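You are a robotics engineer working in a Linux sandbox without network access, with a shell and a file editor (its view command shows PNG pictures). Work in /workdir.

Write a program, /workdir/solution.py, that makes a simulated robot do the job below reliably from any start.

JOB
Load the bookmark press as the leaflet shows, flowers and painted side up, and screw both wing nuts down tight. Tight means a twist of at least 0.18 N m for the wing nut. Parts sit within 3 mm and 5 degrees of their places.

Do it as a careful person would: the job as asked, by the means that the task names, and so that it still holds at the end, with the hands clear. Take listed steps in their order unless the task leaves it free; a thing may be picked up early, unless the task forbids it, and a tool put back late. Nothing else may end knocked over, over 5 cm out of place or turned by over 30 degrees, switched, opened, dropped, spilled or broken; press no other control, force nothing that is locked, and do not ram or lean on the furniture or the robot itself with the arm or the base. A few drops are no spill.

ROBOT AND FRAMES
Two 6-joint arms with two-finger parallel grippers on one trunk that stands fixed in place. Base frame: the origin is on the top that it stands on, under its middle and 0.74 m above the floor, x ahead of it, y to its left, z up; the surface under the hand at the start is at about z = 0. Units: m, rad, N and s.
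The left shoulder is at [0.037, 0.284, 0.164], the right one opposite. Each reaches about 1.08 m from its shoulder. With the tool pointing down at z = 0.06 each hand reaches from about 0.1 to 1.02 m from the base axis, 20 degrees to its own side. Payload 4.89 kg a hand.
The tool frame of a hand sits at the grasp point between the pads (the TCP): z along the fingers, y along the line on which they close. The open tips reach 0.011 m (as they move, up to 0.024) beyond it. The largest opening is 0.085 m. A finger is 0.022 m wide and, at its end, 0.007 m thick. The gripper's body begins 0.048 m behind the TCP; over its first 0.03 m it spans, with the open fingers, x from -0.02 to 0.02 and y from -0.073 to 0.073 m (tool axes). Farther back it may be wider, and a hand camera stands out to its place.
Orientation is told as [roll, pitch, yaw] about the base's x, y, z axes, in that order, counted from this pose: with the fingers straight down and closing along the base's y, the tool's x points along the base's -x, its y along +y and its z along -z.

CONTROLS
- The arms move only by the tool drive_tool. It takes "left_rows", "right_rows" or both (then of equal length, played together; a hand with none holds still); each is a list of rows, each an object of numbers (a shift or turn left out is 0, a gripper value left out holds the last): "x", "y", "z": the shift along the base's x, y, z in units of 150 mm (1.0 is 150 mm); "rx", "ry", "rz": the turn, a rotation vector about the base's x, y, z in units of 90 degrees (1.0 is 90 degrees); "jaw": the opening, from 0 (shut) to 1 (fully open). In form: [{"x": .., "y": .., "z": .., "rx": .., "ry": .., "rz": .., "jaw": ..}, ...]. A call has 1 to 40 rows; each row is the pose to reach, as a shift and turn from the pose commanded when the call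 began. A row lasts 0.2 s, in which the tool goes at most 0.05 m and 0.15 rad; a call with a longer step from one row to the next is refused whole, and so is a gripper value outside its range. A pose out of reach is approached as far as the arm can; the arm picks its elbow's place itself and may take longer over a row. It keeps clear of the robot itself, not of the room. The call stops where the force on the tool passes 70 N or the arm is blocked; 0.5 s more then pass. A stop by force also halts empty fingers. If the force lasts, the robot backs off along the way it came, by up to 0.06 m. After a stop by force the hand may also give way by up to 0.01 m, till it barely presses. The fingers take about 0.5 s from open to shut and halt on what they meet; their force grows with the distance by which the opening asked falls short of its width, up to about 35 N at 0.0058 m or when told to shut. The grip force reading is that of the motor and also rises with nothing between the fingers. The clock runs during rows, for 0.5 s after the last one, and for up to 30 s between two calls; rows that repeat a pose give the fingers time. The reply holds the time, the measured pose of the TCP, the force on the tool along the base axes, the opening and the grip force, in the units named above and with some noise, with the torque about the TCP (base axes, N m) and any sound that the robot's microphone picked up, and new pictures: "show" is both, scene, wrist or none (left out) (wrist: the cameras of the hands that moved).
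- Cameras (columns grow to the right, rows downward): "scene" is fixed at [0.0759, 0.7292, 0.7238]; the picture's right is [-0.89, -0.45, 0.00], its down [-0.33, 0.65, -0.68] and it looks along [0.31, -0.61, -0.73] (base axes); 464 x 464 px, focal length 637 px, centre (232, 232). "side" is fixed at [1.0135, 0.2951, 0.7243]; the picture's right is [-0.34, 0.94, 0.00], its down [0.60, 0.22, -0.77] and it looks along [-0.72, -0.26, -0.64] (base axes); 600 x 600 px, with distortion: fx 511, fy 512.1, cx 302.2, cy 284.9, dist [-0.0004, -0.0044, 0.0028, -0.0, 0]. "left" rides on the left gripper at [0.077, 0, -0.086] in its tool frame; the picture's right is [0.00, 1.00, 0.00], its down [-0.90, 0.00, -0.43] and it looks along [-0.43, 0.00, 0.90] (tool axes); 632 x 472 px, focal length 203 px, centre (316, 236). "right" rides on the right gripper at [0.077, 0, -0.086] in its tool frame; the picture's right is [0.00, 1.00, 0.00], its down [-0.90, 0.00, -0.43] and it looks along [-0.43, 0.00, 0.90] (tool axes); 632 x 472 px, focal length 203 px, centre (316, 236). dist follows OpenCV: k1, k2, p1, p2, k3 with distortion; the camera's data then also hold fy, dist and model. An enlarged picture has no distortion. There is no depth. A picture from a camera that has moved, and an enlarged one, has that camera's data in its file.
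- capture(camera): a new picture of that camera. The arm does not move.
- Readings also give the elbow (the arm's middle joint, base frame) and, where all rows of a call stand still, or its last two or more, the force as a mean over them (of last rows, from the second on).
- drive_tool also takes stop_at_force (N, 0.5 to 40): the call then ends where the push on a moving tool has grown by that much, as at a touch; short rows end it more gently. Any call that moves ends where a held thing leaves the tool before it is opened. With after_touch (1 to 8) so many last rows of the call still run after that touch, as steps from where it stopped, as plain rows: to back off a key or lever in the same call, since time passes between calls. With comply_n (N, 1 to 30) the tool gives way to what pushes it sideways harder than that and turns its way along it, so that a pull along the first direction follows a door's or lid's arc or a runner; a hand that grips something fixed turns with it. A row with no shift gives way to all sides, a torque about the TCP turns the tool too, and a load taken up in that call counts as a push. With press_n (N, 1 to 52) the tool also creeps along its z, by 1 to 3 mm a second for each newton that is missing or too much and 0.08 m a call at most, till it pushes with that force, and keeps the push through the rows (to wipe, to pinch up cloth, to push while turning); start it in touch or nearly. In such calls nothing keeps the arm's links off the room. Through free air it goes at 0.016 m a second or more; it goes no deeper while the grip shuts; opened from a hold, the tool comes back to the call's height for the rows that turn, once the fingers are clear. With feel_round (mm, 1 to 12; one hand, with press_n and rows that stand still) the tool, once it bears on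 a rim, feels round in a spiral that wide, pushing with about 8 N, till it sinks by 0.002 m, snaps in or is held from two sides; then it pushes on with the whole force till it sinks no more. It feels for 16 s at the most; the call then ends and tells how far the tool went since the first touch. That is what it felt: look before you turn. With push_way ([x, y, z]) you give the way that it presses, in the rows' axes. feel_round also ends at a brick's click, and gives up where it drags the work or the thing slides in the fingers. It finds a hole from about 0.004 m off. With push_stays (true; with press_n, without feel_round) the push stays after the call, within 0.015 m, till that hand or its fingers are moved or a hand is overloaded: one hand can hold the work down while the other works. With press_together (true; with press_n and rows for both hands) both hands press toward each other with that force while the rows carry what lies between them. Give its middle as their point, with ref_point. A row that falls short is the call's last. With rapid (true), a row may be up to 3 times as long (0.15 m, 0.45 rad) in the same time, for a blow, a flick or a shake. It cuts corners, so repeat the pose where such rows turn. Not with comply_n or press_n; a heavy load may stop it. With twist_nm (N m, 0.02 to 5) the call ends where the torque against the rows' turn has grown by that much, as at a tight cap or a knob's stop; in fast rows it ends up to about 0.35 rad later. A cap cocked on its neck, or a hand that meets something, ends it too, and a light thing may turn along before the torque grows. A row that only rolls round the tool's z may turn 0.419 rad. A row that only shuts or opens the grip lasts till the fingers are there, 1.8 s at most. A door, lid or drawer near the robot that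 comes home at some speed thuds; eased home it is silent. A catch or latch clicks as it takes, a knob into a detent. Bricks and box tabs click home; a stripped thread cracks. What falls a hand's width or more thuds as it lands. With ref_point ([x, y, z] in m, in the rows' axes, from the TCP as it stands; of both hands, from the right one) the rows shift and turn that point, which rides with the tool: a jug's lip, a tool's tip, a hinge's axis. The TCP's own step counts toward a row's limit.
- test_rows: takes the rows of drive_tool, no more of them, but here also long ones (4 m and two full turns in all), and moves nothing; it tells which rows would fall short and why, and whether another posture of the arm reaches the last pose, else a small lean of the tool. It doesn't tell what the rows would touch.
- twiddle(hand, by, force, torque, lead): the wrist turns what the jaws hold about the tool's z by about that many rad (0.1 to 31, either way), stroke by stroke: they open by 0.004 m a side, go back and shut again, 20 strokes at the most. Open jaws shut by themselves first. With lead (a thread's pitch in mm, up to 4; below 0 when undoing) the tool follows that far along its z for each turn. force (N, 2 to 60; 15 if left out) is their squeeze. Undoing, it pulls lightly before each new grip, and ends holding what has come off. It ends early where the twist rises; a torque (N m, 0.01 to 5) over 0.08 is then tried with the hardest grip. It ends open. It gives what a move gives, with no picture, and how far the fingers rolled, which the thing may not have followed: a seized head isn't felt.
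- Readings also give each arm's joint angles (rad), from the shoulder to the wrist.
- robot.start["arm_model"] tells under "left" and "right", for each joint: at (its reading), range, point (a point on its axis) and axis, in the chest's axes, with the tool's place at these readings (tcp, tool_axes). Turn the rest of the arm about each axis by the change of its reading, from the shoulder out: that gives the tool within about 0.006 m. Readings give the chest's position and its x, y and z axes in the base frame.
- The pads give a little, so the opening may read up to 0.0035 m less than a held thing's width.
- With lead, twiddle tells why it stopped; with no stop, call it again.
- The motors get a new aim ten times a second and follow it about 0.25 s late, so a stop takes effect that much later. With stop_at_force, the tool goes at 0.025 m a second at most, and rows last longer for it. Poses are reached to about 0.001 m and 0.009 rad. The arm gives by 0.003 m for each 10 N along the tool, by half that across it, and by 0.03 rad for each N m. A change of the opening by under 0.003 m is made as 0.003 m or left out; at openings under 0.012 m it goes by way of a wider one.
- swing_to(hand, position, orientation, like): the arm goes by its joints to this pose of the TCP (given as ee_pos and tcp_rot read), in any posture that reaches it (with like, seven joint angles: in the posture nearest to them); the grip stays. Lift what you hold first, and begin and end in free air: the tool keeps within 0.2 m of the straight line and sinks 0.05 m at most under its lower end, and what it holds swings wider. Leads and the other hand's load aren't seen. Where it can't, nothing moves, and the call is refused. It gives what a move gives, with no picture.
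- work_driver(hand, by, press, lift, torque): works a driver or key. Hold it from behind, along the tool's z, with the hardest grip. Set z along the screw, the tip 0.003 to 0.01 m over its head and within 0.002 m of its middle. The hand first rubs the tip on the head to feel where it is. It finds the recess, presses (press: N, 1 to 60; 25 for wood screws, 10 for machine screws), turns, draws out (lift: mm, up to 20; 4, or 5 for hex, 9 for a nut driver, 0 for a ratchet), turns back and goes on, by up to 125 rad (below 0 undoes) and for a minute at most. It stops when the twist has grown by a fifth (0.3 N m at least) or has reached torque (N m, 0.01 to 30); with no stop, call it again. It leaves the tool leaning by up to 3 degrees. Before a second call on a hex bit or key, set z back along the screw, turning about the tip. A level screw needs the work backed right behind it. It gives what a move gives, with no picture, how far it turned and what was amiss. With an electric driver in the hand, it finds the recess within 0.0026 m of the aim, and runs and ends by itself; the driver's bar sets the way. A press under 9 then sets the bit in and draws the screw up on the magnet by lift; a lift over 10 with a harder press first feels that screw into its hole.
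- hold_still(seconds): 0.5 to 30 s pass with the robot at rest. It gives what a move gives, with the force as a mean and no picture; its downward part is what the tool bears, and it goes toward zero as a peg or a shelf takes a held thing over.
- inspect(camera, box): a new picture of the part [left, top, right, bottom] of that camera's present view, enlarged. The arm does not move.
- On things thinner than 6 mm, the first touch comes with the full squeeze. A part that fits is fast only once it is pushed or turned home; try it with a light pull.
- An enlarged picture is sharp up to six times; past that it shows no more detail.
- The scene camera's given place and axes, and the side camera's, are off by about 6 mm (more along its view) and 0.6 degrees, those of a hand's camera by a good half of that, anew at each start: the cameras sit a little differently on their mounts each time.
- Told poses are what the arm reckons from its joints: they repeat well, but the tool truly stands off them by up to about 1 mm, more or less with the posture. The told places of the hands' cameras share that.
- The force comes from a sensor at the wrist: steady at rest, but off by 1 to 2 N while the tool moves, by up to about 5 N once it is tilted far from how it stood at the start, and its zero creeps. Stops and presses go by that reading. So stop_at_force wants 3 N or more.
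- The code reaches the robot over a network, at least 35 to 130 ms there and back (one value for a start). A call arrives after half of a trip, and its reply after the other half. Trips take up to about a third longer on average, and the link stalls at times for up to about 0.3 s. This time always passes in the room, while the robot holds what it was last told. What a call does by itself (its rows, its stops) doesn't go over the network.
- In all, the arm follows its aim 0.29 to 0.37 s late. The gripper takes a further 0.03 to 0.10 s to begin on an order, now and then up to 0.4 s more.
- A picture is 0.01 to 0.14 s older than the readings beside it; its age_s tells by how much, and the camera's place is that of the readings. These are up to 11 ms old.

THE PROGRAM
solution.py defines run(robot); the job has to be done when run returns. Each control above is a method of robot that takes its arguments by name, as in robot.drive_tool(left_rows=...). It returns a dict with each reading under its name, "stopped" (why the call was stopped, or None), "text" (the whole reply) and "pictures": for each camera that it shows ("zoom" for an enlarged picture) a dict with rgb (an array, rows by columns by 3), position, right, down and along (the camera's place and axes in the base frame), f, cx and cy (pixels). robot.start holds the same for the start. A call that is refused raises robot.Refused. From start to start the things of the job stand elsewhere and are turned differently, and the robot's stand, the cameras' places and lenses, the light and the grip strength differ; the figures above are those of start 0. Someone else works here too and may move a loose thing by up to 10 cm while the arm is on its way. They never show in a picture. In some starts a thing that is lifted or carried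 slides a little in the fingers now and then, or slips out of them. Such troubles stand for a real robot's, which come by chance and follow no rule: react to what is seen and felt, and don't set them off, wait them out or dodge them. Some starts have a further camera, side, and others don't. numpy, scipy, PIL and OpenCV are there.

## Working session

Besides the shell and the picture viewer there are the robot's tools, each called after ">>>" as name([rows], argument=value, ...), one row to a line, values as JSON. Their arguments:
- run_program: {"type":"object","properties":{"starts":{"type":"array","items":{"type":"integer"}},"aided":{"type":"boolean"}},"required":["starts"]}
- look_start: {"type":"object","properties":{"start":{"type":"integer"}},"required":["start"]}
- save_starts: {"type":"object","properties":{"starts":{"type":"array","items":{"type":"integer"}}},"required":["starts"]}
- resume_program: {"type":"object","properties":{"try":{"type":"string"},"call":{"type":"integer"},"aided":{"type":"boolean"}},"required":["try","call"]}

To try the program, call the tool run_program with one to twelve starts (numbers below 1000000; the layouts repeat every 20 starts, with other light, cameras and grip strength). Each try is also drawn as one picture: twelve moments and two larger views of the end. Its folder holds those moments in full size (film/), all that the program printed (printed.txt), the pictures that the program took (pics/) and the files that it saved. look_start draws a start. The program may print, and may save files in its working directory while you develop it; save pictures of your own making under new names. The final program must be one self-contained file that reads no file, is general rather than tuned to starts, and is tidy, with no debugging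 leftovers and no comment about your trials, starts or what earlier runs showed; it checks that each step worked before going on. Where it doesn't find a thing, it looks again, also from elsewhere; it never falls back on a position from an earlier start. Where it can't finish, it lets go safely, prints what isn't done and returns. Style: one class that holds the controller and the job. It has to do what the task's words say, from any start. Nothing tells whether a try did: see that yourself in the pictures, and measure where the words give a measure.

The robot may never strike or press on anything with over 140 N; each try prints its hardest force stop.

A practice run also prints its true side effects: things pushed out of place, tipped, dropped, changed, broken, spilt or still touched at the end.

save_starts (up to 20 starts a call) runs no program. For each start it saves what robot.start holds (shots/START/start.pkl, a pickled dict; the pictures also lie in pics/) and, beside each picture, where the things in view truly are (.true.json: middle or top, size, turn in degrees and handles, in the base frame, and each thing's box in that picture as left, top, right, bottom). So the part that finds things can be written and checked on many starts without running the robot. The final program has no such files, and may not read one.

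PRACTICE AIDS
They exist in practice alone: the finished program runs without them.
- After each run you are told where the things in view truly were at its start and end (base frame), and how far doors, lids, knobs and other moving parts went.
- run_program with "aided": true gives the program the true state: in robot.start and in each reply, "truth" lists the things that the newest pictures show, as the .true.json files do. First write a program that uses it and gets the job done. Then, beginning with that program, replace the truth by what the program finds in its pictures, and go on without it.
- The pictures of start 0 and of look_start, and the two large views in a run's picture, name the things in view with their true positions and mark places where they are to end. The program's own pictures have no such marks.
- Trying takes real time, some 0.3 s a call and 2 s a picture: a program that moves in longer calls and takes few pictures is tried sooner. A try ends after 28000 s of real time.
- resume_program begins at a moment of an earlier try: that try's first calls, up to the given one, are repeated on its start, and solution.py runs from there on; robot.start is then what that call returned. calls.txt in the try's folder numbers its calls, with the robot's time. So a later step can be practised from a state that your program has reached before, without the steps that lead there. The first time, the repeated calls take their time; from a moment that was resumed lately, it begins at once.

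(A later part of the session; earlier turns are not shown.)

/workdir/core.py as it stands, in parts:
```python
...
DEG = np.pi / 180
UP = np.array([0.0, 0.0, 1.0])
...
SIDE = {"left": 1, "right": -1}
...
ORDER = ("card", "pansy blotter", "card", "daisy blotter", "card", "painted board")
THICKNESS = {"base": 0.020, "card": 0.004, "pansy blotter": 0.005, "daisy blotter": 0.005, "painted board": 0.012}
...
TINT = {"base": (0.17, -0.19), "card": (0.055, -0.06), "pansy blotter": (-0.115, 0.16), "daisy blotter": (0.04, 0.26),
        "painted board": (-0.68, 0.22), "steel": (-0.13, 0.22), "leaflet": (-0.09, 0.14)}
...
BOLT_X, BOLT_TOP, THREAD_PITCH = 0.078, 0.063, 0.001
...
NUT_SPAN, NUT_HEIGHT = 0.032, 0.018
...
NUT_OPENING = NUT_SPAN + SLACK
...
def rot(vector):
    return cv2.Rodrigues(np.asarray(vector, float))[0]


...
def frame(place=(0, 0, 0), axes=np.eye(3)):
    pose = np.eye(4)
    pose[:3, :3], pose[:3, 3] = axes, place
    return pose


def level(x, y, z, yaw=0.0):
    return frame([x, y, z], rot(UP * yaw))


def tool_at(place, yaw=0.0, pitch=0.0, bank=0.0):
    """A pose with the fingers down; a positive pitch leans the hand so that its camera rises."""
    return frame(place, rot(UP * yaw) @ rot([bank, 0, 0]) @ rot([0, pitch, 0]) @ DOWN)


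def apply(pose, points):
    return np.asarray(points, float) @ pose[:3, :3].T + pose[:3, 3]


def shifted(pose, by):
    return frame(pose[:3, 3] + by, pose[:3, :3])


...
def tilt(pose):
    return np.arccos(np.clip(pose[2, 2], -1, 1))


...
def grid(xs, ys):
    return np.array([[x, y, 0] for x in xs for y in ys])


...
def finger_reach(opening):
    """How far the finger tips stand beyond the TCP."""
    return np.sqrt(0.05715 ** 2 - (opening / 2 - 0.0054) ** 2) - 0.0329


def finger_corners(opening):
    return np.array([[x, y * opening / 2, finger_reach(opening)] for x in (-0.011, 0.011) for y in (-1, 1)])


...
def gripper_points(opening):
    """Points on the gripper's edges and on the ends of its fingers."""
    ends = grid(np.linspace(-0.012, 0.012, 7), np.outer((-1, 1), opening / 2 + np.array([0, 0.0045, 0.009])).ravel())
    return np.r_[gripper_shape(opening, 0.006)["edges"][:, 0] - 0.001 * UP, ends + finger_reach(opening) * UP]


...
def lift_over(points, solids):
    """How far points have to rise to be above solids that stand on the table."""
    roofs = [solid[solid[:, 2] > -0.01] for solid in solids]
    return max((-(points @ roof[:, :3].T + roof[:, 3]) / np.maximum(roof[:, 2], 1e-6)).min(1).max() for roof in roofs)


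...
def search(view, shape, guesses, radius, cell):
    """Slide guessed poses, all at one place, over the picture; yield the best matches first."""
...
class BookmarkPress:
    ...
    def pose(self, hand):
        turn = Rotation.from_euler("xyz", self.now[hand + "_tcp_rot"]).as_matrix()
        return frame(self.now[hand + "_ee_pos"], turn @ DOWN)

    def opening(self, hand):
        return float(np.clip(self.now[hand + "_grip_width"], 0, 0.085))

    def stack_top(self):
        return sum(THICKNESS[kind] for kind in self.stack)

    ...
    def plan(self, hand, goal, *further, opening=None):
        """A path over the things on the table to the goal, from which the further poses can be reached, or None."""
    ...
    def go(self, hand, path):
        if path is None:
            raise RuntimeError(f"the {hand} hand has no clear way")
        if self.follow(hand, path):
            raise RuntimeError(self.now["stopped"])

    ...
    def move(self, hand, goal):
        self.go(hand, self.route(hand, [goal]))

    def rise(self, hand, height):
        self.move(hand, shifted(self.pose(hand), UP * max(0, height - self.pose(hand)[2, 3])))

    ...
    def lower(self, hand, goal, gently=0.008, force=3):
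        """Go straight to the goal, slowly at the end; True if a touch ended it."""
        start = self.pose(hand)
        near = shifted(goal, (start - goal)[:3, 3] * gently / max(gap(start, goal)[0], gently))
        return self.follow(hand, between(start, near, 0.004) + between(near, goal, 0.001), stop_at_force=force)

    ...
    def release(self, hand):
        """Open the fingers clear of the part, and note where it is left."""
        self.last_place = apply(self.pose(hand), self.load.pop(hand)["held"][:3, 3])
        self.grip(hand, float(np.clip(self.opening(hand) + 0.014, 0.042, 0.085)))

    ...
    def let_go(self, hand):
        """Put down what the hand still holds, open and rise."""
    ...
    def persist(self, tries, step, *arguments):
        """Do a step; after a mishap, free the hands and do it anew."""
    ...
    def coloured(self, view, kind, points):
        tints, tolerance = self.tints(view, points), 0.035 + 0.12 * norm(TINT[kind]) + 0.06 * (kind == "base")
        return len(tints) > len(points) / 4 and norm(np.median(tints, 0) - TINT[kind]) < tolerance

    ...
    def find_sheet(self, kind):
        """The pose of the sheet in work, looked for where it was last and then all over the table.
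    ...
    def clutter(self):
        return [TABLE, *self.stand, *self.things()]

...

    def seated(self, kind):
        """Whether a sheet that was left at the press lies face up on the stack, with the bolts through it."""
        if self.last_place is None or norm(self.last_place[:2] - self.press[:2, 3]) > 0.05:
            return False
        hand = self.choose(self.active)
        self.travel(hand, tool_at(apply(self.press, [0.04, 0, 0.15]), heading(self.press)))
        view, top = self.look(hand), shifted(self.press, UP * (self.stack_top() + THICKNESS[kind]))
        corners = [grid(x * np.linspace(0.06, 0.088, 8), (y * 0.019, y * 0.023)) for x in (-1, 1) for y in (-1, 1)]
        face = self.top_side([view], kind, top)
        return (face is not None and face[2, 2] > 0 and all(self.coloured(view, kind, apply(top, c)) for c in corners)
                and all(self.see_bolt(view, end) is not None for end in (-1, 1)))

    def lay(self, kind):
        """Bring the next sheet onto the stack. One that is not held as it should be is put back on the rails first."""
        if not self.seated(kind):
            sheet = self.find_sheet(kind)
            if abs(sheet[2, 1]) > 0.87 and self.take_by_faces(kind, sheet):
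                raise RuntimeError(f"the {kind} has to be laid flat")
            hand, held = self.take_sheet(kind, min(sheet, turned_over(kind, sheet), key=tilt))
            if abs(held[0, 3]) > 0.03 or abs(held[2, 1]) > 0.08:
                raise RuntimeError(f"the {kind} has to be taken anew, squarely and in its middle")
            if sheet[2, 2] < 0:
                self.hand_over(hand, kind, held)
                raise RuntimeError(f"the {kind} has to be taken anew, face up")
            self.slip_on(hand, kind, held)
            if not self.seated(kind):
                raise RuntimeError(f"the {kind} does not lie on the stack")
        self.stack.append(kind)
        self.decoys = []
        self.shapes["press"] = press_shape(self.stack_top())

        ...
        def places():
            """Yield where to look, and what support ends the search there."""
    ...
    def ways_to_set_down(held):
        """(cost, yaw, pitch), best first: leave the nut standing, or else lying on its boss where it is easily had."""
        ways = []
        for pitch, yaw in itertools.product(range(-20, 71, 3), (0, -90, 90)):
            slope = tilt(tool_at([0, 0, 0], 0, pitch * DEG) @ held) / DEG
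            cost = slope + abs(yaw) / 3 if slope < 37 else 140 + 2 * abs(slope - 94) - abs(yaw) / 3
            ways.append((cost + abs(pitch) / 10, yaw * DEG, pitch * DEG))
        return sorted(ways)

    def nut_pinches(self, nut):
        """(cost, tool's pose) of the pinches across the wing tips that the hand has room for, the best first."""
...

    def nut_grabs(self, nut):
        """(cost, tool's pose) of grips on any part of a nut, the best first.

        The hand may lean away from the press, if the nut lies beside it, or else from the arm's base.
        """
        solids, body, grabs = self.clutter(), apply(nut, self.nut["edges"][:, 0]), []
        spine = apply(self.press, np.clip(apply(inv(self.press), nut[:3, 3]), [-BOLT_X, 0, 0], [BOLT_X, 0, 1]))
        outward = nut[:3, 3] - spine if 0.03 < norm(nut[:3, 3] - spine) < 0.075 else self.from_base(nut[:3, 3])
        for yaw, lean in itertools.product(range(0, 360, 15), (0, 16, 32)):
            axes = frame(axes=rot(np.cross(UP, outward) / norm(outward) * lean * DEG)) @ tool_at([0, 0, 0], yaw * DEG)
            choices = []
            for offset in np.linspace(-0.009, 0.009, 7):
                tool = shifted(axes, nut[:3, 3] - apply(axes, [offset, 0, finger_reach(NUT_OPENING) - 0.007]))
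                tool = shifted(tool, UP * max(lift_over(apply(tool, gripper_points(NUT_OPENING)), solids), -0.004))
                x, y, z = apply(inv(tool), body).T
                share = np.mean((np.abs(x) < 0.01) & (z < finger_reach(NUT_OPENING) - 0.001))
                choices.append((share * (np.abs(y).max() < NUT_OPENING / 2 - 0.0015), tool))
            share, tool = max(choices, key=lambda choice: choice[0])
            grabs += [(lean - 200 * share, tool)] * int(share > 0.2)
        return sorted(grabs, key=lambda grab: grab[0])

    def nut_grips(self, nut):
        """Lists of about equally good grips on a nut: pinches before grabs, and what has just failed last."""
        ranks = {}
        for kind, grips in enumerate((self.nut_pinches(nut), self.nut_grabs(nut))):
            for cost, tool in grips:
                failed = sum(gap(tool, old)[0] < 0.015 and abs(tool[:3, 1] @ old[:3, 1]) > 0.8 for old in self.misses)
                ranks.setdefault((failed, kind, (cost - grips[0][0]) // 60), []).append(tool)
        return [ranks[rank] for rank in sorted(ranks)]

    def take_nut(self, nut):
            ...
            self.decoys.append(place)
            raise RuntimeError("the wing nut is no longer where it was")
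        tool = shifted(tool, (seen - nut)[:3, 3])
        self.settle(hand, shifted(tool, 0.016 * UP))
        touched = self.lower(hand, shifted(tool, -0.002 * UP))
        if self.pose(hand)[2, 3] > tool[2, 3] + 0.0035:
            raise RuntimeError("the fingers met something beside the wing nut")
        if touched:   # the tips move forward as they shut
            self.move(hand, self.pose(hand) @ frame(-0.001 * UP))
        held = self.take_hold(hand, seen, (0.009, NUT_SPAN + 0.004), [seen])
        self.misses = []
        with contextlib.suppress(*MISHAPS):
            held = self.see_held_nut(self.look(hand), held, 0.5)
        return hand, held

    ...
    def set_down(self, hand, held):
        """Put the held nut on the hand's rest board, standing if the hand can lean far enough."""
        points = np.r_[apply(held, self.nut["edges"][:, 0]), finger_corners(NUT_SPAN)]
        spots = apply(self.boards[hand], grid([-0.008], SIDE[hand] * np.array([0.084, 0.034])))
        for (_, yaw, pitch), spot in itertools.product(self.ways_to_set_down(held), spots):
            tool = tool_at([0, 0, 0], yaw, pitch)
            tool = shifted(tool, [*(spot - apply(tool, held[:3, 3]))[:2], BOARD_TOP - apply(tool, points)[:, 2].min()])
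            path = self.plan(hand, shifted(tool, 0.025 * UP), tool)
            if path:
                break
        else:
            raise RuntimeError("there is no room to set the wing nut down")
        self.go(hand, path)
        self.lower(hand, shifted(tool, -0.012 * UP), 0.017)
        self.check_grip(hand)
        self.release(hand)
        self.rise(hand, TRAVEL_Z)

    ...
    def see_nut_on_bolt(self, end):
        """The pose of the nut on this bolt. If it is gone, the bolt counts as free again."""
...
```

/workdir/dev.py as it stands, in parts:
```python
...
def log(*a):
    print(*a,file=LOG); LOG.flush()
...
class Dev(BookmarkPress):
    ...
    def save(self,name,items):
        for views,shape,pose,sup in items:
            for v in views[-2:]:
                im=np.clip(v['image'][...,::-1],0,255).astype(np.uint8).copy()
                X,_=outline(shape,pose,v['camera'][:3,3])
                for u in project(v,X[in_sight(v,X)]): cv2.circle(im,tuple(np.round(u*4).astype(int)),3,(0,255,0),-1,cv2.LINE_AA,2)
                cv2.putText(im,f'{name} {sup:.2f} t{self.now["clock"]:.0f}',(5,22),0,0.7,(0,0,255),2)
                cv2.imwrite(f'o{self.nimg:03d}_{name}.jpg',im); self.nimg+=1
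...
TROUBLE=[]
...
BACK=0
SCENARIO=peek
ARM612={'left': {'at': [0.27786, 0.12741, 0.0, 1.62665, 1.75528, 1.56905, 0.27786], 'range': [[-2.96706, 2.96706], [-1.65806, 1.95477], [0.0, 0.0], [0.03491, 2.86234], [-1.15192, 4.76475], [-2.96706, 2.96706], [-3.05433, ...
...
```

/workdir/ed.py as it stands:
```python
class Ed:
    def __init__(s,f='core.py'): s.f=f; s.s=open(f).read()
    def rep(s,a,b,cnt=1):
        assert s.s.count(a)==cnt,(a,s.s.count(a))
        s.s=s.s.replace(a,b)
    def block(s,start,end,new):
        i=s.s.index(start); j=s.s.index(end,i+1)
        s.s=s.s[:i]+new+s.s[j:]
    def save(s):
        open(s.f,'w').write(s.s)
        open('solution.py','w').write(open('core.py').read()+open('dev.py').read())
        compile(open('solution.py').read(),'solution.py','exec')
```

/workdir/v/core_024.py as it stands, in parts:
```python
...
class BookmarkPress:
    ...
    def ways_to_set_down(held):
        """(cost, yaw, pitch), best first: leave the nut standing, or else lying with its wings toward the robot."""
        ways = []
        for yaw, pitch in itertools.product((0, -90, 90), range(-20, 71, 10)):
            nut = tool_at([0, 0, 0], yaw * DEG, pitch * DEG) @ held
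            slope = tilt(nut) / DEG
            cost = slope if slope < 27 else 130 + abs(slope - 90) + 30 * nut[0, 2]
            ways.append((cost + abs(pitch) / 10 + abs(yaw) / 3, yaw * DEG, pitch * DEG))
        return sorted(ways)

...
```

```bash
cd /workdir && cat > stat_roll.py <<'EOF'
import glob,re,collections
rows=[]
for f in sorted(glob.glob('runs/0[3-7]*/log.txt')):
    L=open(f).read().split('\n'); prev=None
    for i,l in enumerate(L):
        if re.search(r'\d set_down',l): prev=l.strip()
        if 'DROP' in l or '!!!' in l: prev=None
        m=re.search(r'pinches (\d+) (\[.*\]) roll (-?\d+)',l)
        if not m: continue
        nut=re.search(r'take_nut \[(\S+) (\S+) (\S+) h(\S+) t(\S+)\]',L[i-1])
        if not nut: continue
        res=None;hold=None;later=''
        for j in range(i+1,min(i+14,len(L))):
            h=re.search(r'HOLD (\S+) (\S+)',L[j])
            if h: hold=(float(h[1]),float(h[2]))
            if '!!!' in L[j]: res='X '+L[j].strip()[10:70]; break
            if '-> take_nut' in L[j]:
                res='ok '+L[j].strip()[12:]
                for k in range(j+1,min(j+5,len(L))):
                    if '!!!' in L[k] and 'DROP' not in L[k]: later=L[k].strip()[10:60]
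                break
        rows.append((f[5:17],float(nut[5]),int(m[3]),int(m[1]),float(nut[3]),hold,res,later,prev)); prev=None
def cls(r):
    t,roll=r[1],abs(r[2])
    return ('up' if t<10 else 'down' if t>170 else 'lying%d'%(0 if t<105 else 1), 'roll<8' if roll<8 else 'roll<25' if roll<25 else 'roll>25')
S=collections.defaultdict(lambda:[0,0,0])
for r in rows:
    if r[6] is None or 'reach' in r[6] or 'no longer' in r[6]: continue
    S[cls(r)][0]+=1; S[cls(r)][1]+=r[6][0]=='X'; S[cls(r)][2]+=bool(r[7])
for k in sorted(S): print(k,S[k])
print('after lying set-down:',[(r[2]) for r in rows if r[8] and 80<r[1]<125])
for r in rows:
    if cls(r)==('lying0','roll<25') and r[6]: print(r[0],r[1],r[2],r[4],r[5],r[6][:52],'|',r[7][:30])
EOF
python3 stat_roll.py | head -120
```

```text
('down', 'roll<8') [7, 1, 0]
('lying0', 'roll<25') [108, 56, 13]
('lying0', 'roll<8') [111, 7, 8]
('lying0', 'roll>25') [13, 8, 0]
('lying1', 'roll<25') [5, 4, 0]
('lying1', 'roll<8') [81, 24, 3]
('lying1', 'roll>25') [1, 1, 0]
('up', 'roll<25') [1, 0, 0]
('up', 'roll<8') [248, 4, 7]
after lying set-down: [1, 16, -17, 0, 25, 18, -1, 17, 17, 17, -1, 0, -1, 0, -18, 0, 18, 18, 0, 15, -1, 17, 0, 0, 16, 19, 0, 0, 16, 18, 0, 0, 19, 18, -18, -19, -1, -17, 0, -18, -19, -1, 18, -19, 16]
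033_start18/ 89.5 -18 5.3 None X draw_clear the part is out of reach | 
035_start1/l 90.3 16 15.8 None X take_nut the left hand does not hold its part | 
035_start18/ 89.3 -18 6.9 None X take_nut the fingers found no hold on the wing nut | 
035_start18/ 84.9 -21 7.5 None X take_nut the fingers found no hold on the wing nut | 
035_start3/l 89.1 17 15.9 None X  take_nut the left hand does not hold its part | 
037_start14/ 89.7 18 15.8 None ok  (right [-16.7 -0.3 13.4 h-78.6 t49.6]) | set_down stopped in row 9 (rig
037_start15/ 88.3 -18 16.0 None ok  (left [-6.2 0.1 15.4 h-88.9 t89.9]) | set_down stopped in row 15 (le
037_start15/ 90.2 -17 15.8 None ok  (left [-13.5 3.9 15.7 h-89.9 t89.4]) | 
037_start16/ 89.1 19 15.9 None ok  (left [-0.1 -2.8 22.7 h75.3 t60.0]) | 
037_start16/ 89.7 22 15.8 None X take_nut the right hand has no clear way | 
037_start16/ 89.5 22 15.8 None X take_nut the right hand has no clear way | 
037_start16/ 89.7 21 15.8 None X take_nut the right hand has no clear way | 
037_start16/ 89.7 22 15.8 None X take_nut the right hand has no clear way | 
037_start16/ 90.3 22 15.7 None X take_nut the right hand has no clear way | 
037_start16/ 89.5 21 15.8 None X take_nut the right hand has no clear way | 
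037_start16/ 90.0 22 15.7 None X take_nut the right hand has no clear way | 
037_start16/ 89.8 22 15.8 None X take_nut the right hand has no clear way | 
037_start16/ 90.5 22 15.7 None X take_nut the right hand has no clear way | 
037_start16/ 89.6 21 15.8 None X take_nut the right hand has no clear way | 
037_start16/ 90.1 22 15.7 None X take_nut the right hand has no clear way | 
037_start16/ 90.8 22 15.7 None X take_nut the right hand has no clear way | 
037_start18/ 90.0 -18 6.8 None X take_nut the left hand does not hold its part | 
037_start18/ 90.5 -17 6.8 None ok  (left [-5.5 -9.9 19.6 h140.1 t114.1]) | 
037_start3/l 88.9 21 15.9 None ok  (right [-5.5 -0.7 15.2 h-86.8 t80.5]) | 
037_start8/l 89.5 -18 15.9 None X take_nut the left hand does not hold its part | 
037_start8/l 27.3 -16 11.0 None X take_nut the wing nut is no longer where it was | 
038_start15/ 89.6 -19 15.8 (0.0316, 39.2) ok  (left [-5.5 0.1 16.5 h-89.5 t89.7]) | set_down stopped in row 8 (lef
038_start15/ 90.0 18 15.8 (0.0316, 39.4) ok  (right [-6.2 -0.1 16.7 h-89.4 t89.5]) | 
038_start16/ 89.2 18 15.9 (0.0268, 24.2) ok  (left [1.6 -2.3 21.7 h57.6 t71.1]) | 
038_start16/ 89.9 21 15.8 (0.0132, 15.6) X see_held_nut the wing nut is not seen in the hand | 
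039_start13/ 89.6 -17 15.9 (0.0269, 0.0) X see_held_nut the wing nut is not seen in the hand | 
039_start13/ 89.1 17 15.9 (0.0091, 26.0) X see_held_nut the wing nut is not seen in the hand | 
040_start1/l 90.2 17 15.8 (0.0128, 0.0) X see_held_nut the wing nut is not seen in the hand | 
040_start1/l 89.2 17 15.9 (0.0316, 38.6) ok  (left [-5.1 0.3 15.6 h-90.0 t90.7]) | set_down the left hand does no
040_start11/ 90.2 -17 15.8 (0.0312, 31.8) ok  (right [-0.7 0.2 19.6 h-84.8 t110.2]) | 
040_start9/l 89.2 19 6.9 (0.0316, 35.9) ok  (left [-6.5 -0.0 16.8 h-89.6 t90.2]) |  set_down stopped in row 5 (le
040_start9/l 89.4 18 6.9 (0.0064, 0.0) X  take_nut stopped in row 4 (left hand): the held t | 
041_start214 90.6 18 15.8 (0.0147, 17.6) X see_held_nut the wing nut is not seen in the hand | 
044_start215 88.3 -19 16.0 (0.032, 37.4) ok  (left [-6.5 -0.1 15.0 h-91.5 t91.9]) | 
044_start235 89.3 18 15.9 (0.0316, 28.2) ok  (left [-5.9 0.1 15.8 h-90.7 t89.1]) | 
048_start308 89.1 -18 15.9 (0.0316, 29.7) ok  (left [12.1 -0.3 15.7 h85.3 t81.1]) | 
048_start308 90.0 -18 15.8 (0.0316, 28.9) ok  (left [-6.0 0.0 16.6 h-90.6 t89.8]) | 
048_start311 91.0 -18 15.8 (0.008, 0.2) X take_nut the right hand does not hold its part | 
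048_start313 90.1 -18 15.8 (0.0053, 2.4) X take_nut the left hand does not hold its part | 
048_start316 89.4 22 15.8 (0.0275, 0.1) X see_held_nut the wing nut is not seen in the hand | 
048_start316 89.9 18 15.8 (0.0317, 36.0) ok  (right [-5.3 -0.1 15.8 h-91.0 t90.3]) | 
048_start316 89.3 -18 15.9 (0.0108, 19.6) X see_held_nut the wing nut is not seen in the hand | 
048_start316 89.4 20 15.9 (0.0317, 36.7) ok  (right [-5.4 -0.1 15.6 h-89.4 t90.1]) | 
048_start318 89.4 -18 6.9 (0.0176, 26.7) ok  (right [-0.3 -0.9 15.9 h173.1 t89.0]) | 
048_start318 92.5 18 15.7 (0.0315, 39.2) ok  (right [-5.2 -0.1 16.0 h-92.7 t90.2]) | set_down the right hand does n
048_start318 87.6 -18 7.1 (0.0128, 41.6) ok  (right [0.7 3.7 15.7 h38.4 t107.0]) | 
049_start315 89.8 -19 15.8 (0.0317, 36.9) ok  (left [-7.0 0.3 16.7 h-92.8 t89.6]) | 
049_start323 88.8 21 15.9 (0.0148, 34.7) X see_held_nut the wing nut is not seen in the hand | 
049_start323 89.6 -16 15.8 (0.032, 32.7) ok  (right [-6.6 0.3 15.9 h-89.4 t92.1]) | 
051_start401 90.3 15 15.8 (0.0317, 37.6) ok  (left [-5.5 0.0 16.1 h-91.5 t90.9]) | 
051_start403 89.3 21 15.9 (0.0133, 19.0) ok  (right [-1.8 0.2 15.3 h-85.0 t80.1]) | 
051_start403 89.0 -21 15.9 (0.0317, 26.6) ok  (right [-5.9 0.4 17.5 h-91.0 t91.0]) | 
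053_start511 91.2 -18 15.7 (0.0046, 1.9) X take_nut the right hand does not hold its part | 
053_start512 90.0 17 15.8 (0.0316, 39.5) ok  (right [-5.7 -0.3 16.3 h-89.7 t89.7]) | set_down the right hand does n
053_start512 89.2 16 15.9 (0.0316, 39.1) ok  (right [-6.2 -0.3 15.6 h-89.6 t89.9]) | 
053_start513 89.7 -16 15.8 (0.0267, 0.2) X take_nut the left hand does not hold its part | 
053_start513 89.5 17 15.9 (0.0315, 19.4) ok  (left [-5.0 0.2 15.4 h-90.2 t90.2]) | set_down the left hand does no
053_start514 90.9 -18 15.8 (0.0308, 39.1) ok  (right [-0.8 -0.7 18.0 h-76.5 t100.1]) | set_down stopped in row 12 (ri
053_start514 90.3 18 6.8 (0.0312, 42.4) ok  (right [-5.4 0.2 17.0 h-91.6 t90.6]) | set_down stopped in row 31 (ri
053_start514 89.9 19 15.8 (0.0315, 39.5) ok  (left [-6.0 -0.3 16.4 h-88.3 t89.5]) | 
053_start515 89.4 -19 15.9 (0.0061, 0.0) X take_nut stopped in row 3 (left hand): the held th | 
053_start516 89.0 22 15.9 (0.0133, 37.9) ok  (right [-7.2 -0.4 17.4 h-94.3 t101.4]) | 
053_start516 89.0 -18 15.9 (0.008, 20.9) X take_nut the right hand does not hold its part | 
053_start518 89.1 -19 6.9 (0.0129, 22.1) ok  (right [-0.0 3.8 16.1 h37.3 t108.4]) | 
053_start518 90.5 16 15.8 (0.0315, 37.6) ok  (right [-4.9 -0.1 16.1 h-91.0 t90.3]) | 
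053_start518 89.3 18 15.9 (0.0315, 37.7) ok  (right [-5.1 0.0 16.1 h-90.6 t89.7]) |  set_down stopped in row 25 (r
053_start521 90.1 19 15.8 (0.0315, 36.8) ok  (left [-6.5 -0.1 16.8 h-88.8 t89.5]) | 
053_start523 90.2 21 15.8 (0.0159, 17.3) X see_held_nut the wing nut is not seen in the hand | 
053_start523 88.5 -19 16.0 (0.0065, 0.0) X take_nut stopped in row 4 (left hand): the held th | 
053_start523 90.5 18 15.8 (0.0065, 0.1) X  take_nut the right hand does not hold its part | 
062_start722 89.5 -18 15.9 (0.0316, 24.1) ok  (right [-6.1 0.0 16.6 h-90.7 t89.9]) | set_down the right hand does n
062_start724 90.2 -18 6.8 (0.0131, 18.7) X see_held_nut the wing nut is not seen in the hand | 
062_start724 84.4 -21 7.6 (0.0301, 23.7) ok  (right [-2.6 -1.8 15.7 h66.0 t94.3]) | 
062_start726 88.3 -23 7.2 (0.0259, 25.9) X see_held_nut the wing nut is not seen in the hand | 
062_start726 86.8 -22 7.2 (0.0066, 1.0) X take_nut the left hand does not hold its part | 
062_start731 89.9 -18 15.8 (0.0316, 41.1) ok  (left [-5.6 0.3 16.0 h-90.0 t89.1]) | 
062_start731 90.2 -19 15.8 (0.0316, 39.5) ok  (left [-6.3 0.3 16.6 h-89.9 t89.4]) | 
062_start731 91.0 -18 15.8 (0.0132, 24.7) X see_held_nut the wing nut is not seen in the hand | 
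062_start731 90.3 15 6.8 (0.0308, 40.8) ok  (left [-1.3 1.0 16.1 h-101.2 t90.7]) | 
062_start733 90.4 -19 15.8 (0.0313, 34.1) ok  (left [-5.6 1.1 16.1 h-99.2 t89.5]) | 
062_start736 89.1 21 15.9 (0.0137, 37.0) X see_held_nut the wing nut is not seen in the hand | 
062_start736 89.4 -18 15.9 (0.0311, 36.0) ok  (right [-9.5 0.8 15.7 h-106.4 t70.5]) | 
062_start736 90.0 17 6.8 (0.0133, 36.4) ok  (left [-12.0 -0.0 19.8 h-99.4 t121.2]) | 
062_start738 89.7 -19 6.8 (0.0177, 34.6) X see_held_nut the wing nut is not seen in the hand | 
064_start729 90.3 -18 6.8 (0.0129, 35.5) ok  (right [-11.0 -0.1 19.1 h-81.8 t120.4]) | 
064_start729 89.0 -18 6.9 (0.0133, 27.6) X see_held_nut the wing nut is not seen in the hand | 
064_start745 90.9 18 6.8 (0.0131, 18.7) X see_held_nut the wing nut is not seen in the hand | 
064_start750 90.6 -18 6.8 (0.016, 44.4) X see_held_nut the wing nut is not seen in the hand | 
064_start756 89.5 -17 15.9 (0.0315, 34.2) ok  (right [-6.0 -0.1 15.5 h-90.7 t90.1]) | 
064_start756 89.0 -18 8.8 (0.0, 16.1) X take_nut the left hand does not hold its part | 
064_start756 89.0 18 15.9 (0.0267, 33.9) ok  (left [1.0 -2.4 22.2 h59.7 t70.0]) | 
069_start761 90.1 18 6.8 (0.0267, 0.0) X take_nut the left hand does not hold its part | 
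069_start761 90.1 -18 6.8 (0.0403, 0.0) X take_nut DROP | 
069_start761 90.5 -17 15.8 (0.0316, 38.3) ok  (left [0.5 0.3 17.8 h-87.4 t99.5]) | 
069_start767 90.1 -17 6.8 None X take_nut the right hand has no clear way | 
069_start767 88.8 -18 7.0 (0.015, 30.7) X see_held_nut the wing nut is not seen in the hand | 
069_start774 90.2 18 6.8 (0.0051, 0.0) X  take_nut the left hand does not hold its part | 
069_start779 90.3 17 15.8 (0.0059, 0.0) X take_nut stopped in row 4 (left hand): the held th | 
069_start779 90.3 17 15.8 (0.0159, 0.1) X take_nut the left hand does not hold its part | 
069_start779 90.2 -18 15.8 (0.0056, 0.0) X  take_nut the right hand does not hold its part | 
071_start801 90.1 -19 15.8 (0.0317, 35.7) ok  (left [-6.8 -0.0 16.8 h-90.2 t89.5]) | set_down the left hand does no
071_start805 90.4 18 15.8 (0.024, 0.1) X take_nut the right hand does not hold its part | 
071_start805 90.6 -19 15.8 (0.0316, 40.3) ok  (right [-5.5 0.0 16.8 h-89.1 t89.3]) | 
071_start808 89.4 18 15.9 (0.0314, 39.8) ok  (left [11.1 0.3 16.9 h93.8 t81.6]) | 
071_start808 90.5 16 15.8 (0.0063, 0.1) X take_nut the left hand does not hold its part | 
```

```bash
cd /workdir && cat >> stat_roll.py <<'EOF'
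print('=====')
for r in rows:
    if r[0]>'040' and r[6] and (cls(r)[0] in('lying1','down') or cls(r)[1]=='roll>25' or (cls(r)==('lying0','roll<8') and (r[6][0]=='X' or r[7]))): print(r[0],r[1],r[2],r[4],r[5],r[6][:48],'|',r[7][:36])
EOF
python3 stat_roll.py | sed -n '/=====/,$p' | head -90
```

```text
=====
040_start4/l 118.4 0 14.4 (0.0321, 27.0) ok  (left [-8.0 -0.1 18.0 h-89.2 t51.0]) | 
040_start4/l 118.1 -1 14.5 (0.0323, 27.5) ok  (left [0.8 -0.1 20.7 h-89.9 t82.0]) | 
040_start7/l 117.8 -1 14.5 (0.0323, 26.3) ok  (left [1.3 0.2 20.5 h-90.4 t82.6]) | 
040_start9/l 90.0 -1 6.8 (0.032, 36.9) ok  (left [-1.8 0.1 19.8 h-90.1 t110.1]) | set_down stopped in row 34 (left han
041_start205 55.6 -36 10.6 (0.0136, 40.7) X see_held_nut the wing nut is not seen in the h | 
041_start214 120.1 0 14.6 (0.0323, 18.7) ok  (right [1.1 0.2 20.9 h-89.9 t82.4]) | 
041_start219 116.7 -6 15.5 (0.0324, 28.8) ok  (left [0.2 -0.6 19.6 h-89.8 t73.3]) | 
044_start215 87.8 0 7.1 (0.0316, 38.8) ok  (left [-1.7 -1.1 20.1 h-81.0 t110.9]) |  set_down stopped in row 8 (left han
044_start215 117.6 3 5.8 (0.0325, 39.2) ok  (left [0.4 0.1 20.4 h-91.4 t83.3]) | 
048_start300 88.2 1 7.1 (0.0128, 42.6) X see_held_nut the wing nut is not seen in the h | 
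048_start312 92.3 3 6.7 (0.0129, 17.9) X see_held_nut the wing nut is not seen in the h | 
048_start313 90.6 -2 6.8 (0.0325, 25.6) X see_held_nut the wing nut is not seen in the h | 
048_start313 117.7 1 14.5 (0.0325, 25.3) ok  (left [1.3 0.3 20.7 h-89.8 t81.9]) | 
048_start314 90.6 -1 6.8 (0.032, 22.2) ok  (right [-0.5 -0.0 19.2 h-90.2 t109.7]) | set_down stopped in row 23 (right ha
048_start314 91.0 -25 17.0 (0.0316, 22.1) ok  (right [-5.7 -0.9 17.5 h-82.1 t91.1]) | 
048_start314 117.6 0 14.5 (0.0324, 22.7) ok  (left [0.7 0.2 21.5 h-90.4 t81.7]) | 
048_start316 118.4 0 5.4 (0.0196, 39.1) X see_held_nut the wing nut is not seen in the h | 
048_start318 118.6 0 14.4 (0.0323, 41.3) ok  (right [1.4 -0.2 20.5 h-90.1 t80.9]) | 
051_start401 88.7 1 7.0 (0.0323, 36.8) ok  (right [-1.1 0.0 19.6 h-88.7 t110.7]) | set_down stopped in row 29 (right ha
051_start401 177.4 -3 18.6 (0.0128, 22.1) ok  (right [1.5 -0.0 13.1 h134.6 t3.6]) | 
051_start401 117.9 -1 14.5 (0.0058, 0.1) X take_nut stopped in row 4 (right hand): the he | 
051_start401 115.9 -3 14.6 (0.0323, 38.6) ok  (right [1.8 -0.2 18.7 h-89.9 t73.8]) | 
051_start405 56.0 -36 10.5 (0.0056, 0.1) X take_nut the right hand does not hold its part | 
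053_start512 90.4 -4 6.8 None X take_nut the wing nut is no longer where it wa | 
053_start512 117.5 0 5.5 (0.0325, 40.2) ok  (right [-4.5 -0.3 16.6 h-89.3 t61.2]) | 
053_start512 179.2 -1 18.2 (0.0133, 34.6) X  see_held_nut the wing nut is not seen in the  | 
053_start512 117.7 0 14.5 (0.0087, 28.6) X  take_nut the right hand does not hold its par | 
053_start512 117.8 0 14.5 (0.0197, 30.8) X  see_held_nut the wing nut is not seen in the  | 
053_start512 118.3 0 14.4 (0.0319, 40.9) ok  (right [6.3 -1.1 16.6 h85.9 t63.0]) | 
053_start514 89.5 -1 6.9 None X take_nut the wing nut is no longer where it wa | 
053_start514 117.3 0 5.5 None X  take_nut the wing nut is no longer where it w | 
053_start514 117.3 0 5.5 (0.0182, 0.0) X  take_nut the left hand does not hold its part | 
053_start514 117.5 0 5.5 (0.0323, 41.4) ok  (left [-5.6 -0.2 17.3 h-90.4 t63.9]) | 
053_start514 179.2 1 18.2 (0.0319, 40.9) ok  (right [0.7 0.4 14.3 h-90.0 t1.2]) | 
053_start514 117.9 0 14.4 (0.0323, 41.3) ok  (right [0.8 0.3 21.3 h-89.6 t83.1]) | 
053_start515 88.2 2 7.0 (0.0249, 0.4) X take_nut the left hand does not hold its part | 
053_start515 118.1 1 5.5 (0.0316, 28.8) ok  (left [7.2 -1.2 16.6 h-81.4 t61.8]) | 
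053_start515 117.7 0 14.5 (0.0325, 29.2) ok  (left [1.9 0.0 19.4 h-89.9 t82.6]) | 
053_start518 91.1 0 6.8 (0.0319, 37.4) ok  (right [-0.5 -0.0 19.5 h-90.1 t109.4]) | set_down stopped in row 14 (right ha
053_start518 117.9 0 14.4 (0.0323, 36.9) ok  (right [1.2 -0.1 20.9 h-90.4 t82.2]) | 
053_start518 138.6 -24 13.0 (0.008, 19.4) X  take_nut the right hand does not hold its par | 
053_start518 137.5 23 14.7 (0.0053, 0.0) X  take_nut stopped in row 3 (right hand): the h | 
053_start518 137.8 25 13.2 (0.0156, 38.7) X  see_held_nut the wing nut is not seen in the  | 
053_start518 179.9 0 18.0 (0.0133, 22.8) ok  (right [-4.5 1.3 13.7 h-43.2 t8.5]) | 
053_start518 117.9 0 14.4 (0.0137, 23.3) ok  (right [-3.7 -5.4 16.6 h30.9 t53.9]) | 
053_start518 117.6 0 14.5 (0.0323, 37.4) ok  (right [1.8 0.1 20.0 h-89.9 t82.3]) | 
053_start523 117.4 0 5.5 (0.0324, 26.1) ok  (right [-5.5 -0.1 17.5 h-90.5 t62.8]) | 
062_start722 137.4 -22 13.0 (0.0305, 24.0) ok  (right [-1.3 1.4 18.4 h88.9 t42.5]) | 
062_start724 152.9 22 13.7 (0.024, 0.0) X take_nut DROP | 
062_start726 89.1 -1 6.9 (0.0409, 0.2) X take_nut DROP | 
062_start726 156.5 23 13.7 (0.0133, 27.2) X see_held_nut the wing nut is not seen in the h | 
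062_start731 118.0 -2 14.6 (0.0172, 0.0) X take_nut the left hand does not hold its part | 
062_start731 118.3 0 14.4 (0.0324, 40.8) ok  (left [-8.1 0.1 18.7 h-89.1 t61.8]) | 
062_start731 179.2 -1 18.1 (0.0324, 40.3) ok  (left [0.6 0.1 13.4 h91.1 t0.6]) | 
062_start733 118.4 0 14.4 (0.0325, 34.8) ok  (left [1.3 0.3 20.0 h-90.0 t82.5]) | 
062_start733 117.7 2 14.7 (0.0325, 34.1) ok  (left [-5.2 0.4 19.3 h-88.8 t62.0]) | 
062_start733 117.1 0 14.5 (0.0325, 34.1) ok  (left [1.0 0.4 20.5 h-90.0 t82.5]) | 
062_start733 178.8 0 18.1 (0.0325, 34.4) ok  (left [0.4 0.2 13.1 h90.7 t1.0]) | 
062_start733 118.0 -1 14.4 (0.0325, 33.5) ok  (left [1.0 0.3 20.2 h-89.9 t82.4]) | 
062_start736 117.7 -1 14.5 (0.0326, 35.7) ok  (right [0.8 -0.3 21.2 h-90.4 t81.1]) | 
062_start736 117.7 -1 14.5 (0.0326, 36.4) ok  (left [1.7 0.0 21.0 h-90.6 t81.4]) | 
062_start736 117.1 -2 5.6 None X  take_nut the wing nut is out of reach | 
062_start736 117.0 -2 5.6 None X  take_nut the wing nut is out of reach | 
062_start736 117.5 1 5.5 None X  take_nut the wing nut is out of reach | 
062_start736 117.5 0 5.5 None X  take_nut the wing nut is out of reach | 
062_start736 117.5 0 5.5 None X  take_nut the wing nut is out of reach | 
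062_start736 117.0 -2 5.6 None X  take_nut the wing nut is out of reach | 
062_start736 117.5 0 5.5 None X  take_nut the wing nut is out of reach | 
062_start736 50.4 -32 19.8 None X  take_nut the wing nut is out of reach | 
062_start736 117.8 2 5.6 (0.0314, 36.5) ok  (left [1.5 1.1 18.6 h100.6 t53.2]) | 
064_start729 117.9 1 5.4 (0.0325, 35.2) ok  (right [0.3 -0.2 21.4 h-90.9 t82.5]) | 
064_start729 117.7 2 5.6 (0.0325, 35.0) ok  (right [1.3 -0.1 20.7 h-89.8 t82.0]) | 
064_start745 55.9 -38 11.0 (0.0296, 24.0) ok  (right [9.8 1.9 11.6 h-104.9 t118.3]) | 
064_start745 117.8 -3 5.8 (0.0325, 24.4) ok  (left [0.9 0.2 20.6 h-90.4 t83.0]) | 
064_start745 118.0 0 5.4 (0.0325, 24.3) ok  (left [1.0 0.2 20.3 h-89.7 t82.5]) | 
064_start745 117.1 1 5.5 (0.0325, 24.9) ok  (left [0.9 0.3 20.5 h-89.7 t82.0]) | 
064_start750 118.6 2 5.8 (0.0325, 43.0) ok  (right [1.0 0.0 20.9 h-90.2 t82.3]) | 
064_start756 116.1 0 5.6 (0.0047, 0.0) X take_nut stopped in row 3 (left hand): the hel | 
064_start756 111.2 6 5.9 (0.0065, 0.2) X take_nut stopped in row 3 (left hand): the hel | 
064_start756 117.5 1 5.5 None X take_nut the fingers met something beside the  | 
064_start756 117.6 2 5.6 None X take_nut the fingers met something beside the  | 
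064_start756 116.6 0 5.5 None X take_nut the fingers met something beside the  | 
064_start756 117.6 2 5.6 None X take_nut the fingers met something beside the  | 
064_start756 117.6 1 5.5 None X  take_nut the fingers met something beside the | 
064_start756 116.4 0 5.5 None X  take_nut the fingers met something beside the | 
064_start756 116.6 0 5.5 None X  take_nut the fingers met something beside the | 
069_start761 89.7 1 6.8 (0.0409, 0.0) X take_nut DROP | 
069_start761 117.1 2 5.6 (0.0325, 37.3) ok  (right [11.5 -0.1 17.7 h88.2 t53.7]) | 
069_start761 117.3 1 5.5 (0.0325, 39.1) ok  (left [0.9 0.2 20.9 h-91.1 t83.1]) | 
```

```bash
cd /workdir && cat > e1.py <<'EOF'
from ed import Ed
s=open('dev.py').read()
s=s.replace("SCENARIO=peek","""def tumble(d):
    rng=np.random.default_rng(int(abs(d.now['left_ee_pos'][0]*1e4+d.robot.start['pictures']['left']['rgb'].sum()))%100000)
    for hand in SIDE: d.rise(hand,0.34)
    d.persist(3,d.take_stock); out=[]
    def notight(end): d.see_nut_on_bolt(end); d.tight.add(end)
    d.tighten=notight; thread=d.start_thread; st={'left':0}
    def th(hand,held):
        for _ in range(60*(st['left']>0)):
            tool=tool_at([rng.uniform(0.16,0.44),d.middle+SIDE[hand]*rng.uniform(0.05,0.42),0.1],rng.uniform(-np.pi,np.pi),72*DEG,rng.uniform(-0.25,0.25))
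            P=np.r_[apply(held,d.nut['edges'][:,0]),gripper_points(0.042)]
            tool=shifted(tool,UP*(0.003+lift_over(apply(tool,P),d.clutter()))); c=apply(tool,held[:3,3])
            if c[2]>0.035: continue
            path=d.plan(hand,shifted(tool,0.03*UP),tool,opening=0.042)
            if path:
                st['left']-=1; d.go(hand,path); d.lower(hand,tool); d.release(hand); log('DROP',d.now['clock']); raise RuntimeError('DROP')
        return thread(hand,held)
    d.start_thread=th
    try:
        for kind in ORDER:
            d.last_place=None
            if d.places[kind]:
                d.free_rails.insert(0,d.places[kind].pop()); d.last_place=d.free_rails[0][:3,3]
            d.persist(12,d.lay,kind)
        d.last_place=None
        while len(d.tight)<2:
            st['left']=4; n=len(TROUBLE)
            d.persist(16,d.fasten); out.append((len(TROUBLE)-n,4-st['left']))
    except RuntimeError as e: out.append('FAILED '+str(e))
    for hand in SIDE: d.let_go(hand)
    print(out); TROUBLE[:]=[t for t in TROUBLE if 'DROP' not in t]
SCENARIO=tumble""")
open('dev.py','w').write(s)
e=Ed()
e.rep('''    def seated(self, kind):
        """Whether a sheet that was left at the press lies face up on the stack, with the bolts through it."""
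''','''    def seated(self, kind):
        """Whether a sheet that was left at the press lies face up on the stack, with the bolts through it."""
        def covered(x, y):
            tints = self.tints(view, apply(top, grid(x * np.linspace(0.06, 0.088, 8), (y * 0.019, y * 0.023))))
            contrast = norm(np.subtract(TINT[kind], TINT[self.stack[-1]]))
            return len(tints) > 4 and norm(np.median(tints, 0) - TINT[kind]) < 0.35 * contrast

''')
e.rep('''        corners = [grid(x * np.linspace(0.06, 0.088, 8), (y * 0.019, y * 0.023)) for x in (-1, 1) for y in (-1, 1)]
''','')
e.rep('''all(self.coloured(view, kind, apply(top, c)) for c in corners)
''','''all(covered(x, y) for x in (-1, 1) for y in (-1, 1))
''')
e.rep('''    def lay(self, kind):
        """Bring the next sheet onto the stack. One that is not held as it should be is put back on the rails first."""
        if not self.seated(kind):
            sheet = self.find_sheet(kind)
            if abs(sheet[2, 1]) > 0.87''','''    def in_place(self, kind, sheet):
        """Whether a sheet at this pose has its face up and both holes where the bolts leave the stack."""
        holes = np.abs(apply(inv(self.press) @ sheet, grid((-BOLT_X, BOLT_X), [0])))
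        return sheet[2, 2] > 0 and np.abs(holes - [BOLT_X, 0, self.stack_top() + THICKNESS[kind]]).max() < 0.004

    def lay(self, kind):
        """Bring the next sheet onto the stack. One that is not held as it should be is put back on the rails first."""
        sheet = None if self.seated(kind) else self.find_sheet(kind)
        if sheet is not None and not self.in_place(kind, sheet):
            if abs(sheet[2, 1]) > 0.87''')
e.rep('''"""(cost, yaw, pitch), best first: leave the nut standing, or else lying on its boss where it is easily had."""''',
      '''"""(cost, yaw, pitch), best first: leave the nut standing, or else lying level where it is easily had."""''')
e.rep('''            slope = tilt(tool_at([0, 0, 0], 0, pitch * DEG) @ held) / DEG
            cost = slope + abs(yaw) / 3 if slope < 37 else 140 + 2 * abs(slope - 94) - abs(yaw) / 3
            ways.append((cost + abs(pitch) / 10, yaw * DEG, pitch * DEG))
''','''            nut = tool_at([0, 0, 0], yaw * DEG, pitch * DEG) @ held
            slope = tilt(nut) / DEG
            standing, lying = slope + abs(yaw) / 3, 140 + 2 * abs(slope - 94) + 60 * abs(nut[2, 0]) - 30 * nut[1, 2] ** 2
            ways.append(((standing if slope < 37 else lying) + abs(pitch) / 10, yaw * DEG, pitch * DEG))
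'''.replace('''standing, lying = slope + abs(yaw) / 3, 140 + 2 * abs(slope - 94) + 60 * abs(nut[2, 0]) - 30 * nut[1, 2] ** 2
            ways.append(((standing if slope < 37 else lying)''','''lying = 140 + 2 * abs(slope - 94) + 60 * abs(nut[2, 0]) - 30 * nut[1, 2] ** 2
            ways.append(((slope + abs(yaw) / 3 if slope < 37 else lying)'''))
e.rep('''    def nut_grabs(self, nut):
''','''    def nut_clamps(self, nut):
        """(cost, tool's pose) of the grips along the bore, on a nut that lies on its boss."""
        clamps = []
        for turn in (0, np.pi) if abs(nut[2, 2]) < 0.2 and abs(nut[2, 0]) < 0.45 else ():
            tips = nut @ frame(axes=rot([np.sign(nut[2, 1]) * np.pi / 2, 0, 0]))
            tool = tips @ level(0, 0, 0.003 - finger_reach(NUT_OPENING), turn)
            lift = lift_over(apply(tool, gripper_points(NUT_OPENING)), self.clutter())
            clamps += [(0, shifted(tool, UP * max(lift, -0.004)))] * int(lift < 0.002)
        return clamps

    def nut_grabs(self, nut):
''')
e.rep('''        """Lists of about equally good grips on a nut: pinches before grabs, and what has just failed last."""
        ranks = {}
        for kind, grips in enumerate((self.nut_pinches(nut), self.nut_grabs(nut))):
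''','''        """Lists of about equally good grips on a nut: the surest first, and what has just failed last.

        A nut that has rolled onto one wing tends to spring out of a pinch; it is clamped and laid level first.
        """
        pinches, ranks = self.nut_pinches(nut), {}
        righting = [(cost, tool) for cost, tool in pinches if cost < 100 and abs(nut[2, 0]) < 0.17]
        for kind, grips in enumerate((righting, self.nut_clamps(nut), pinches, self.nut_grabs(nut))):
''')
e.rep('''            self.move(hand, self.pose(hand) @ frame(-0.001 * UP))
''','''            width = np.ptp(apply(inv(tool) @ seen, self.nut["edges"][:, 0])[:, 1])
            self.move(hand, self.pose(hand) @ frame(UP * (finger_reach(NUT_OPENING) - finger_reach(width))))
''')
e.rep('finger_corners(NUT_SPAN)]','finger_corners(self.opening(hand))]')
e.save()
EOF
python3 e1.py && awk 'length>120' core.py; diff v/core_070.py core.py | head -120
```

```text
1214a1215,1219
>         def covered(x, y):
>             tints = self.tints(view, apply(top, grid(x * np.linspace(0.06, 0.088, 8), (y * 0.019, y * 0.023))))
>             contrast = norm(np.subtract(TINT[kind], TINT[self.stack[-1]]))
>             return len(tints) > 4 and norm(np.median(tints, 0) - TINT[kind]) < 0.35 * contrast
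> 
1220d1224
<         corners = [grid(x * np.linspace(0.06, 0.088, 8), (y * 0.019, y * 0.023)) for x in (-1, 1) for y in (-1, 1)]
1222c1226
<         return (face is not None and face[2, 2] > 0 and all(self.coloured(view, kind, apply(top, c)) for c in corners)
---
>         return (face is not None and face[2, 2] > 0 and all(covered(x, y) for x in (-1, 1) for y in (-1, 1))
1224a1229,1233
>     def in_place(self, kind, sheet):
>         """Whether a sheet at this pose has its face up and both holes where the bolts leave the stack."""
>         holes = np.abs(apply(inv(self.press) @ sheet, grid((-BOLT_X, BOLT_X), [0])))
>         return sheet[2, 2] > 0 and np.abs(holes - [BOLT_X, 0, self.stack_top() + THICKNESS[kind]]).max() < 0.004
> 
1227,1228c1236,1237
<         if not self.seated(kind):
<             sheet = self.find_sheet(kind)
---
>         sheet = None if self.seated(kind) else self.find_sheet(kind)
>         if sheet is not None and not self.in_place(kind, sheet):
1319c1328
<         """(cost, yaw, pitch), best first: leave the nut standing, or else lying on its boss where it is easily had."""
---
>         """(cost, yaw, pitch), best first: leave the nut standing, or else lying level where it is easily had."""
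1322,1324c1331,1334
<             slope = tilt(tool_at([0, 0, 0], 0, pitch * DEG) @ held) / DEG
<             cost = slope + abs(yaw) / 3 if slope < 37 else 140 + 2 * abs(slope - 94) - abs(yaw) / 3
<             ways.append((cost + abs(pitch) / 10, yaw * DEG, pitch * DEG))
---
>             nut = tool_at([0, 0, 0], yaw * DEG, pitch * DEG) @ held
>             slope = tilt(nut) / DEG
>             lying = 140 + 2 * abs(slope - 94) + 60 * abs(nut[2, 0]) - 30 * nut[1, 2] ** 2
>             ways.append(((slope + abs(yaw) / 3 if slope < 37 else lying) + abs(pitch) / 10, yaw * DEG, pitch * DEG))
1348a1359,1368
>     def nut_clamps(self, nut):
>         """(cost, tool's pose) of the grips along the bore, on a nut that lies on its boss."""
>         clamps = []
>         for turn in (0, np.pi) if abs(nut[2, 2]) < 0.2 and abs(nut[2, 0]) < 0.45 else ():
>             tips = nut @ frame(axes=rot([np.sign(nut[2, 1]) * np.pi / 2, 0, 0]))
>             tool = tips @ level(0, 0, 0.003 - finger_reach(NUT_OPENING), turn)
>             lift = lift_over(apply(tool, gripper_points(NUT_OPENING)), self.clutter())
>             clamps += [(0, shifted(tool, UP * max(lift, -0.004)))] * int(lift < 0.002)
>         return clamps
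> 
1371,1373c1391,1397
<         """Lists of about equally good grips on a nut: pinches before grabs, and what has just failed last."""
<         ranks = {}
<         for kind, grips in enumerate((self.nut_pinches(nut), self.nut_grabs(nut))):
---
>         """Lists of about equally good grips on a nut: the surest first, and what has just failed last.
> 
>         A nut that has rolled onto one wing tends to spring out of a pinch; it is clamped and laid level first.
>         """
>         pinches, ranks = self.nut_pinches(nut), {}
>         righting = [(cost, tool) for cost, tool in pinches if cost < 100 and abs(nut[2, 0]) < 0.17]
>         for kind, grips in enumerate((righting, self.nut_clamps(nut), pinches, self.nut_grabs(nut))):
1405c1429,1430
<             self.move(hand, self.pose(hand) @ frame(-0.001 * UP))
---
>             width = np.ptp(apply(inv(tool) @ seen, self.nut["edges"][:, 0])[:, 1])
>             self.move(hand, self.pose(hand) @ frame(UP * (finger_reach(NUT_OPENING) - finger_reach(width))))
1418c1443
<         points = np.r_[apply(held, self.nut["edges"][:, 0]), finger_corners(NUT_SPAN)]
---
>         points = np.r_[apply(held, self.nut["edges"][:, 0]), finger_corners(self.opening(hand))]
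```

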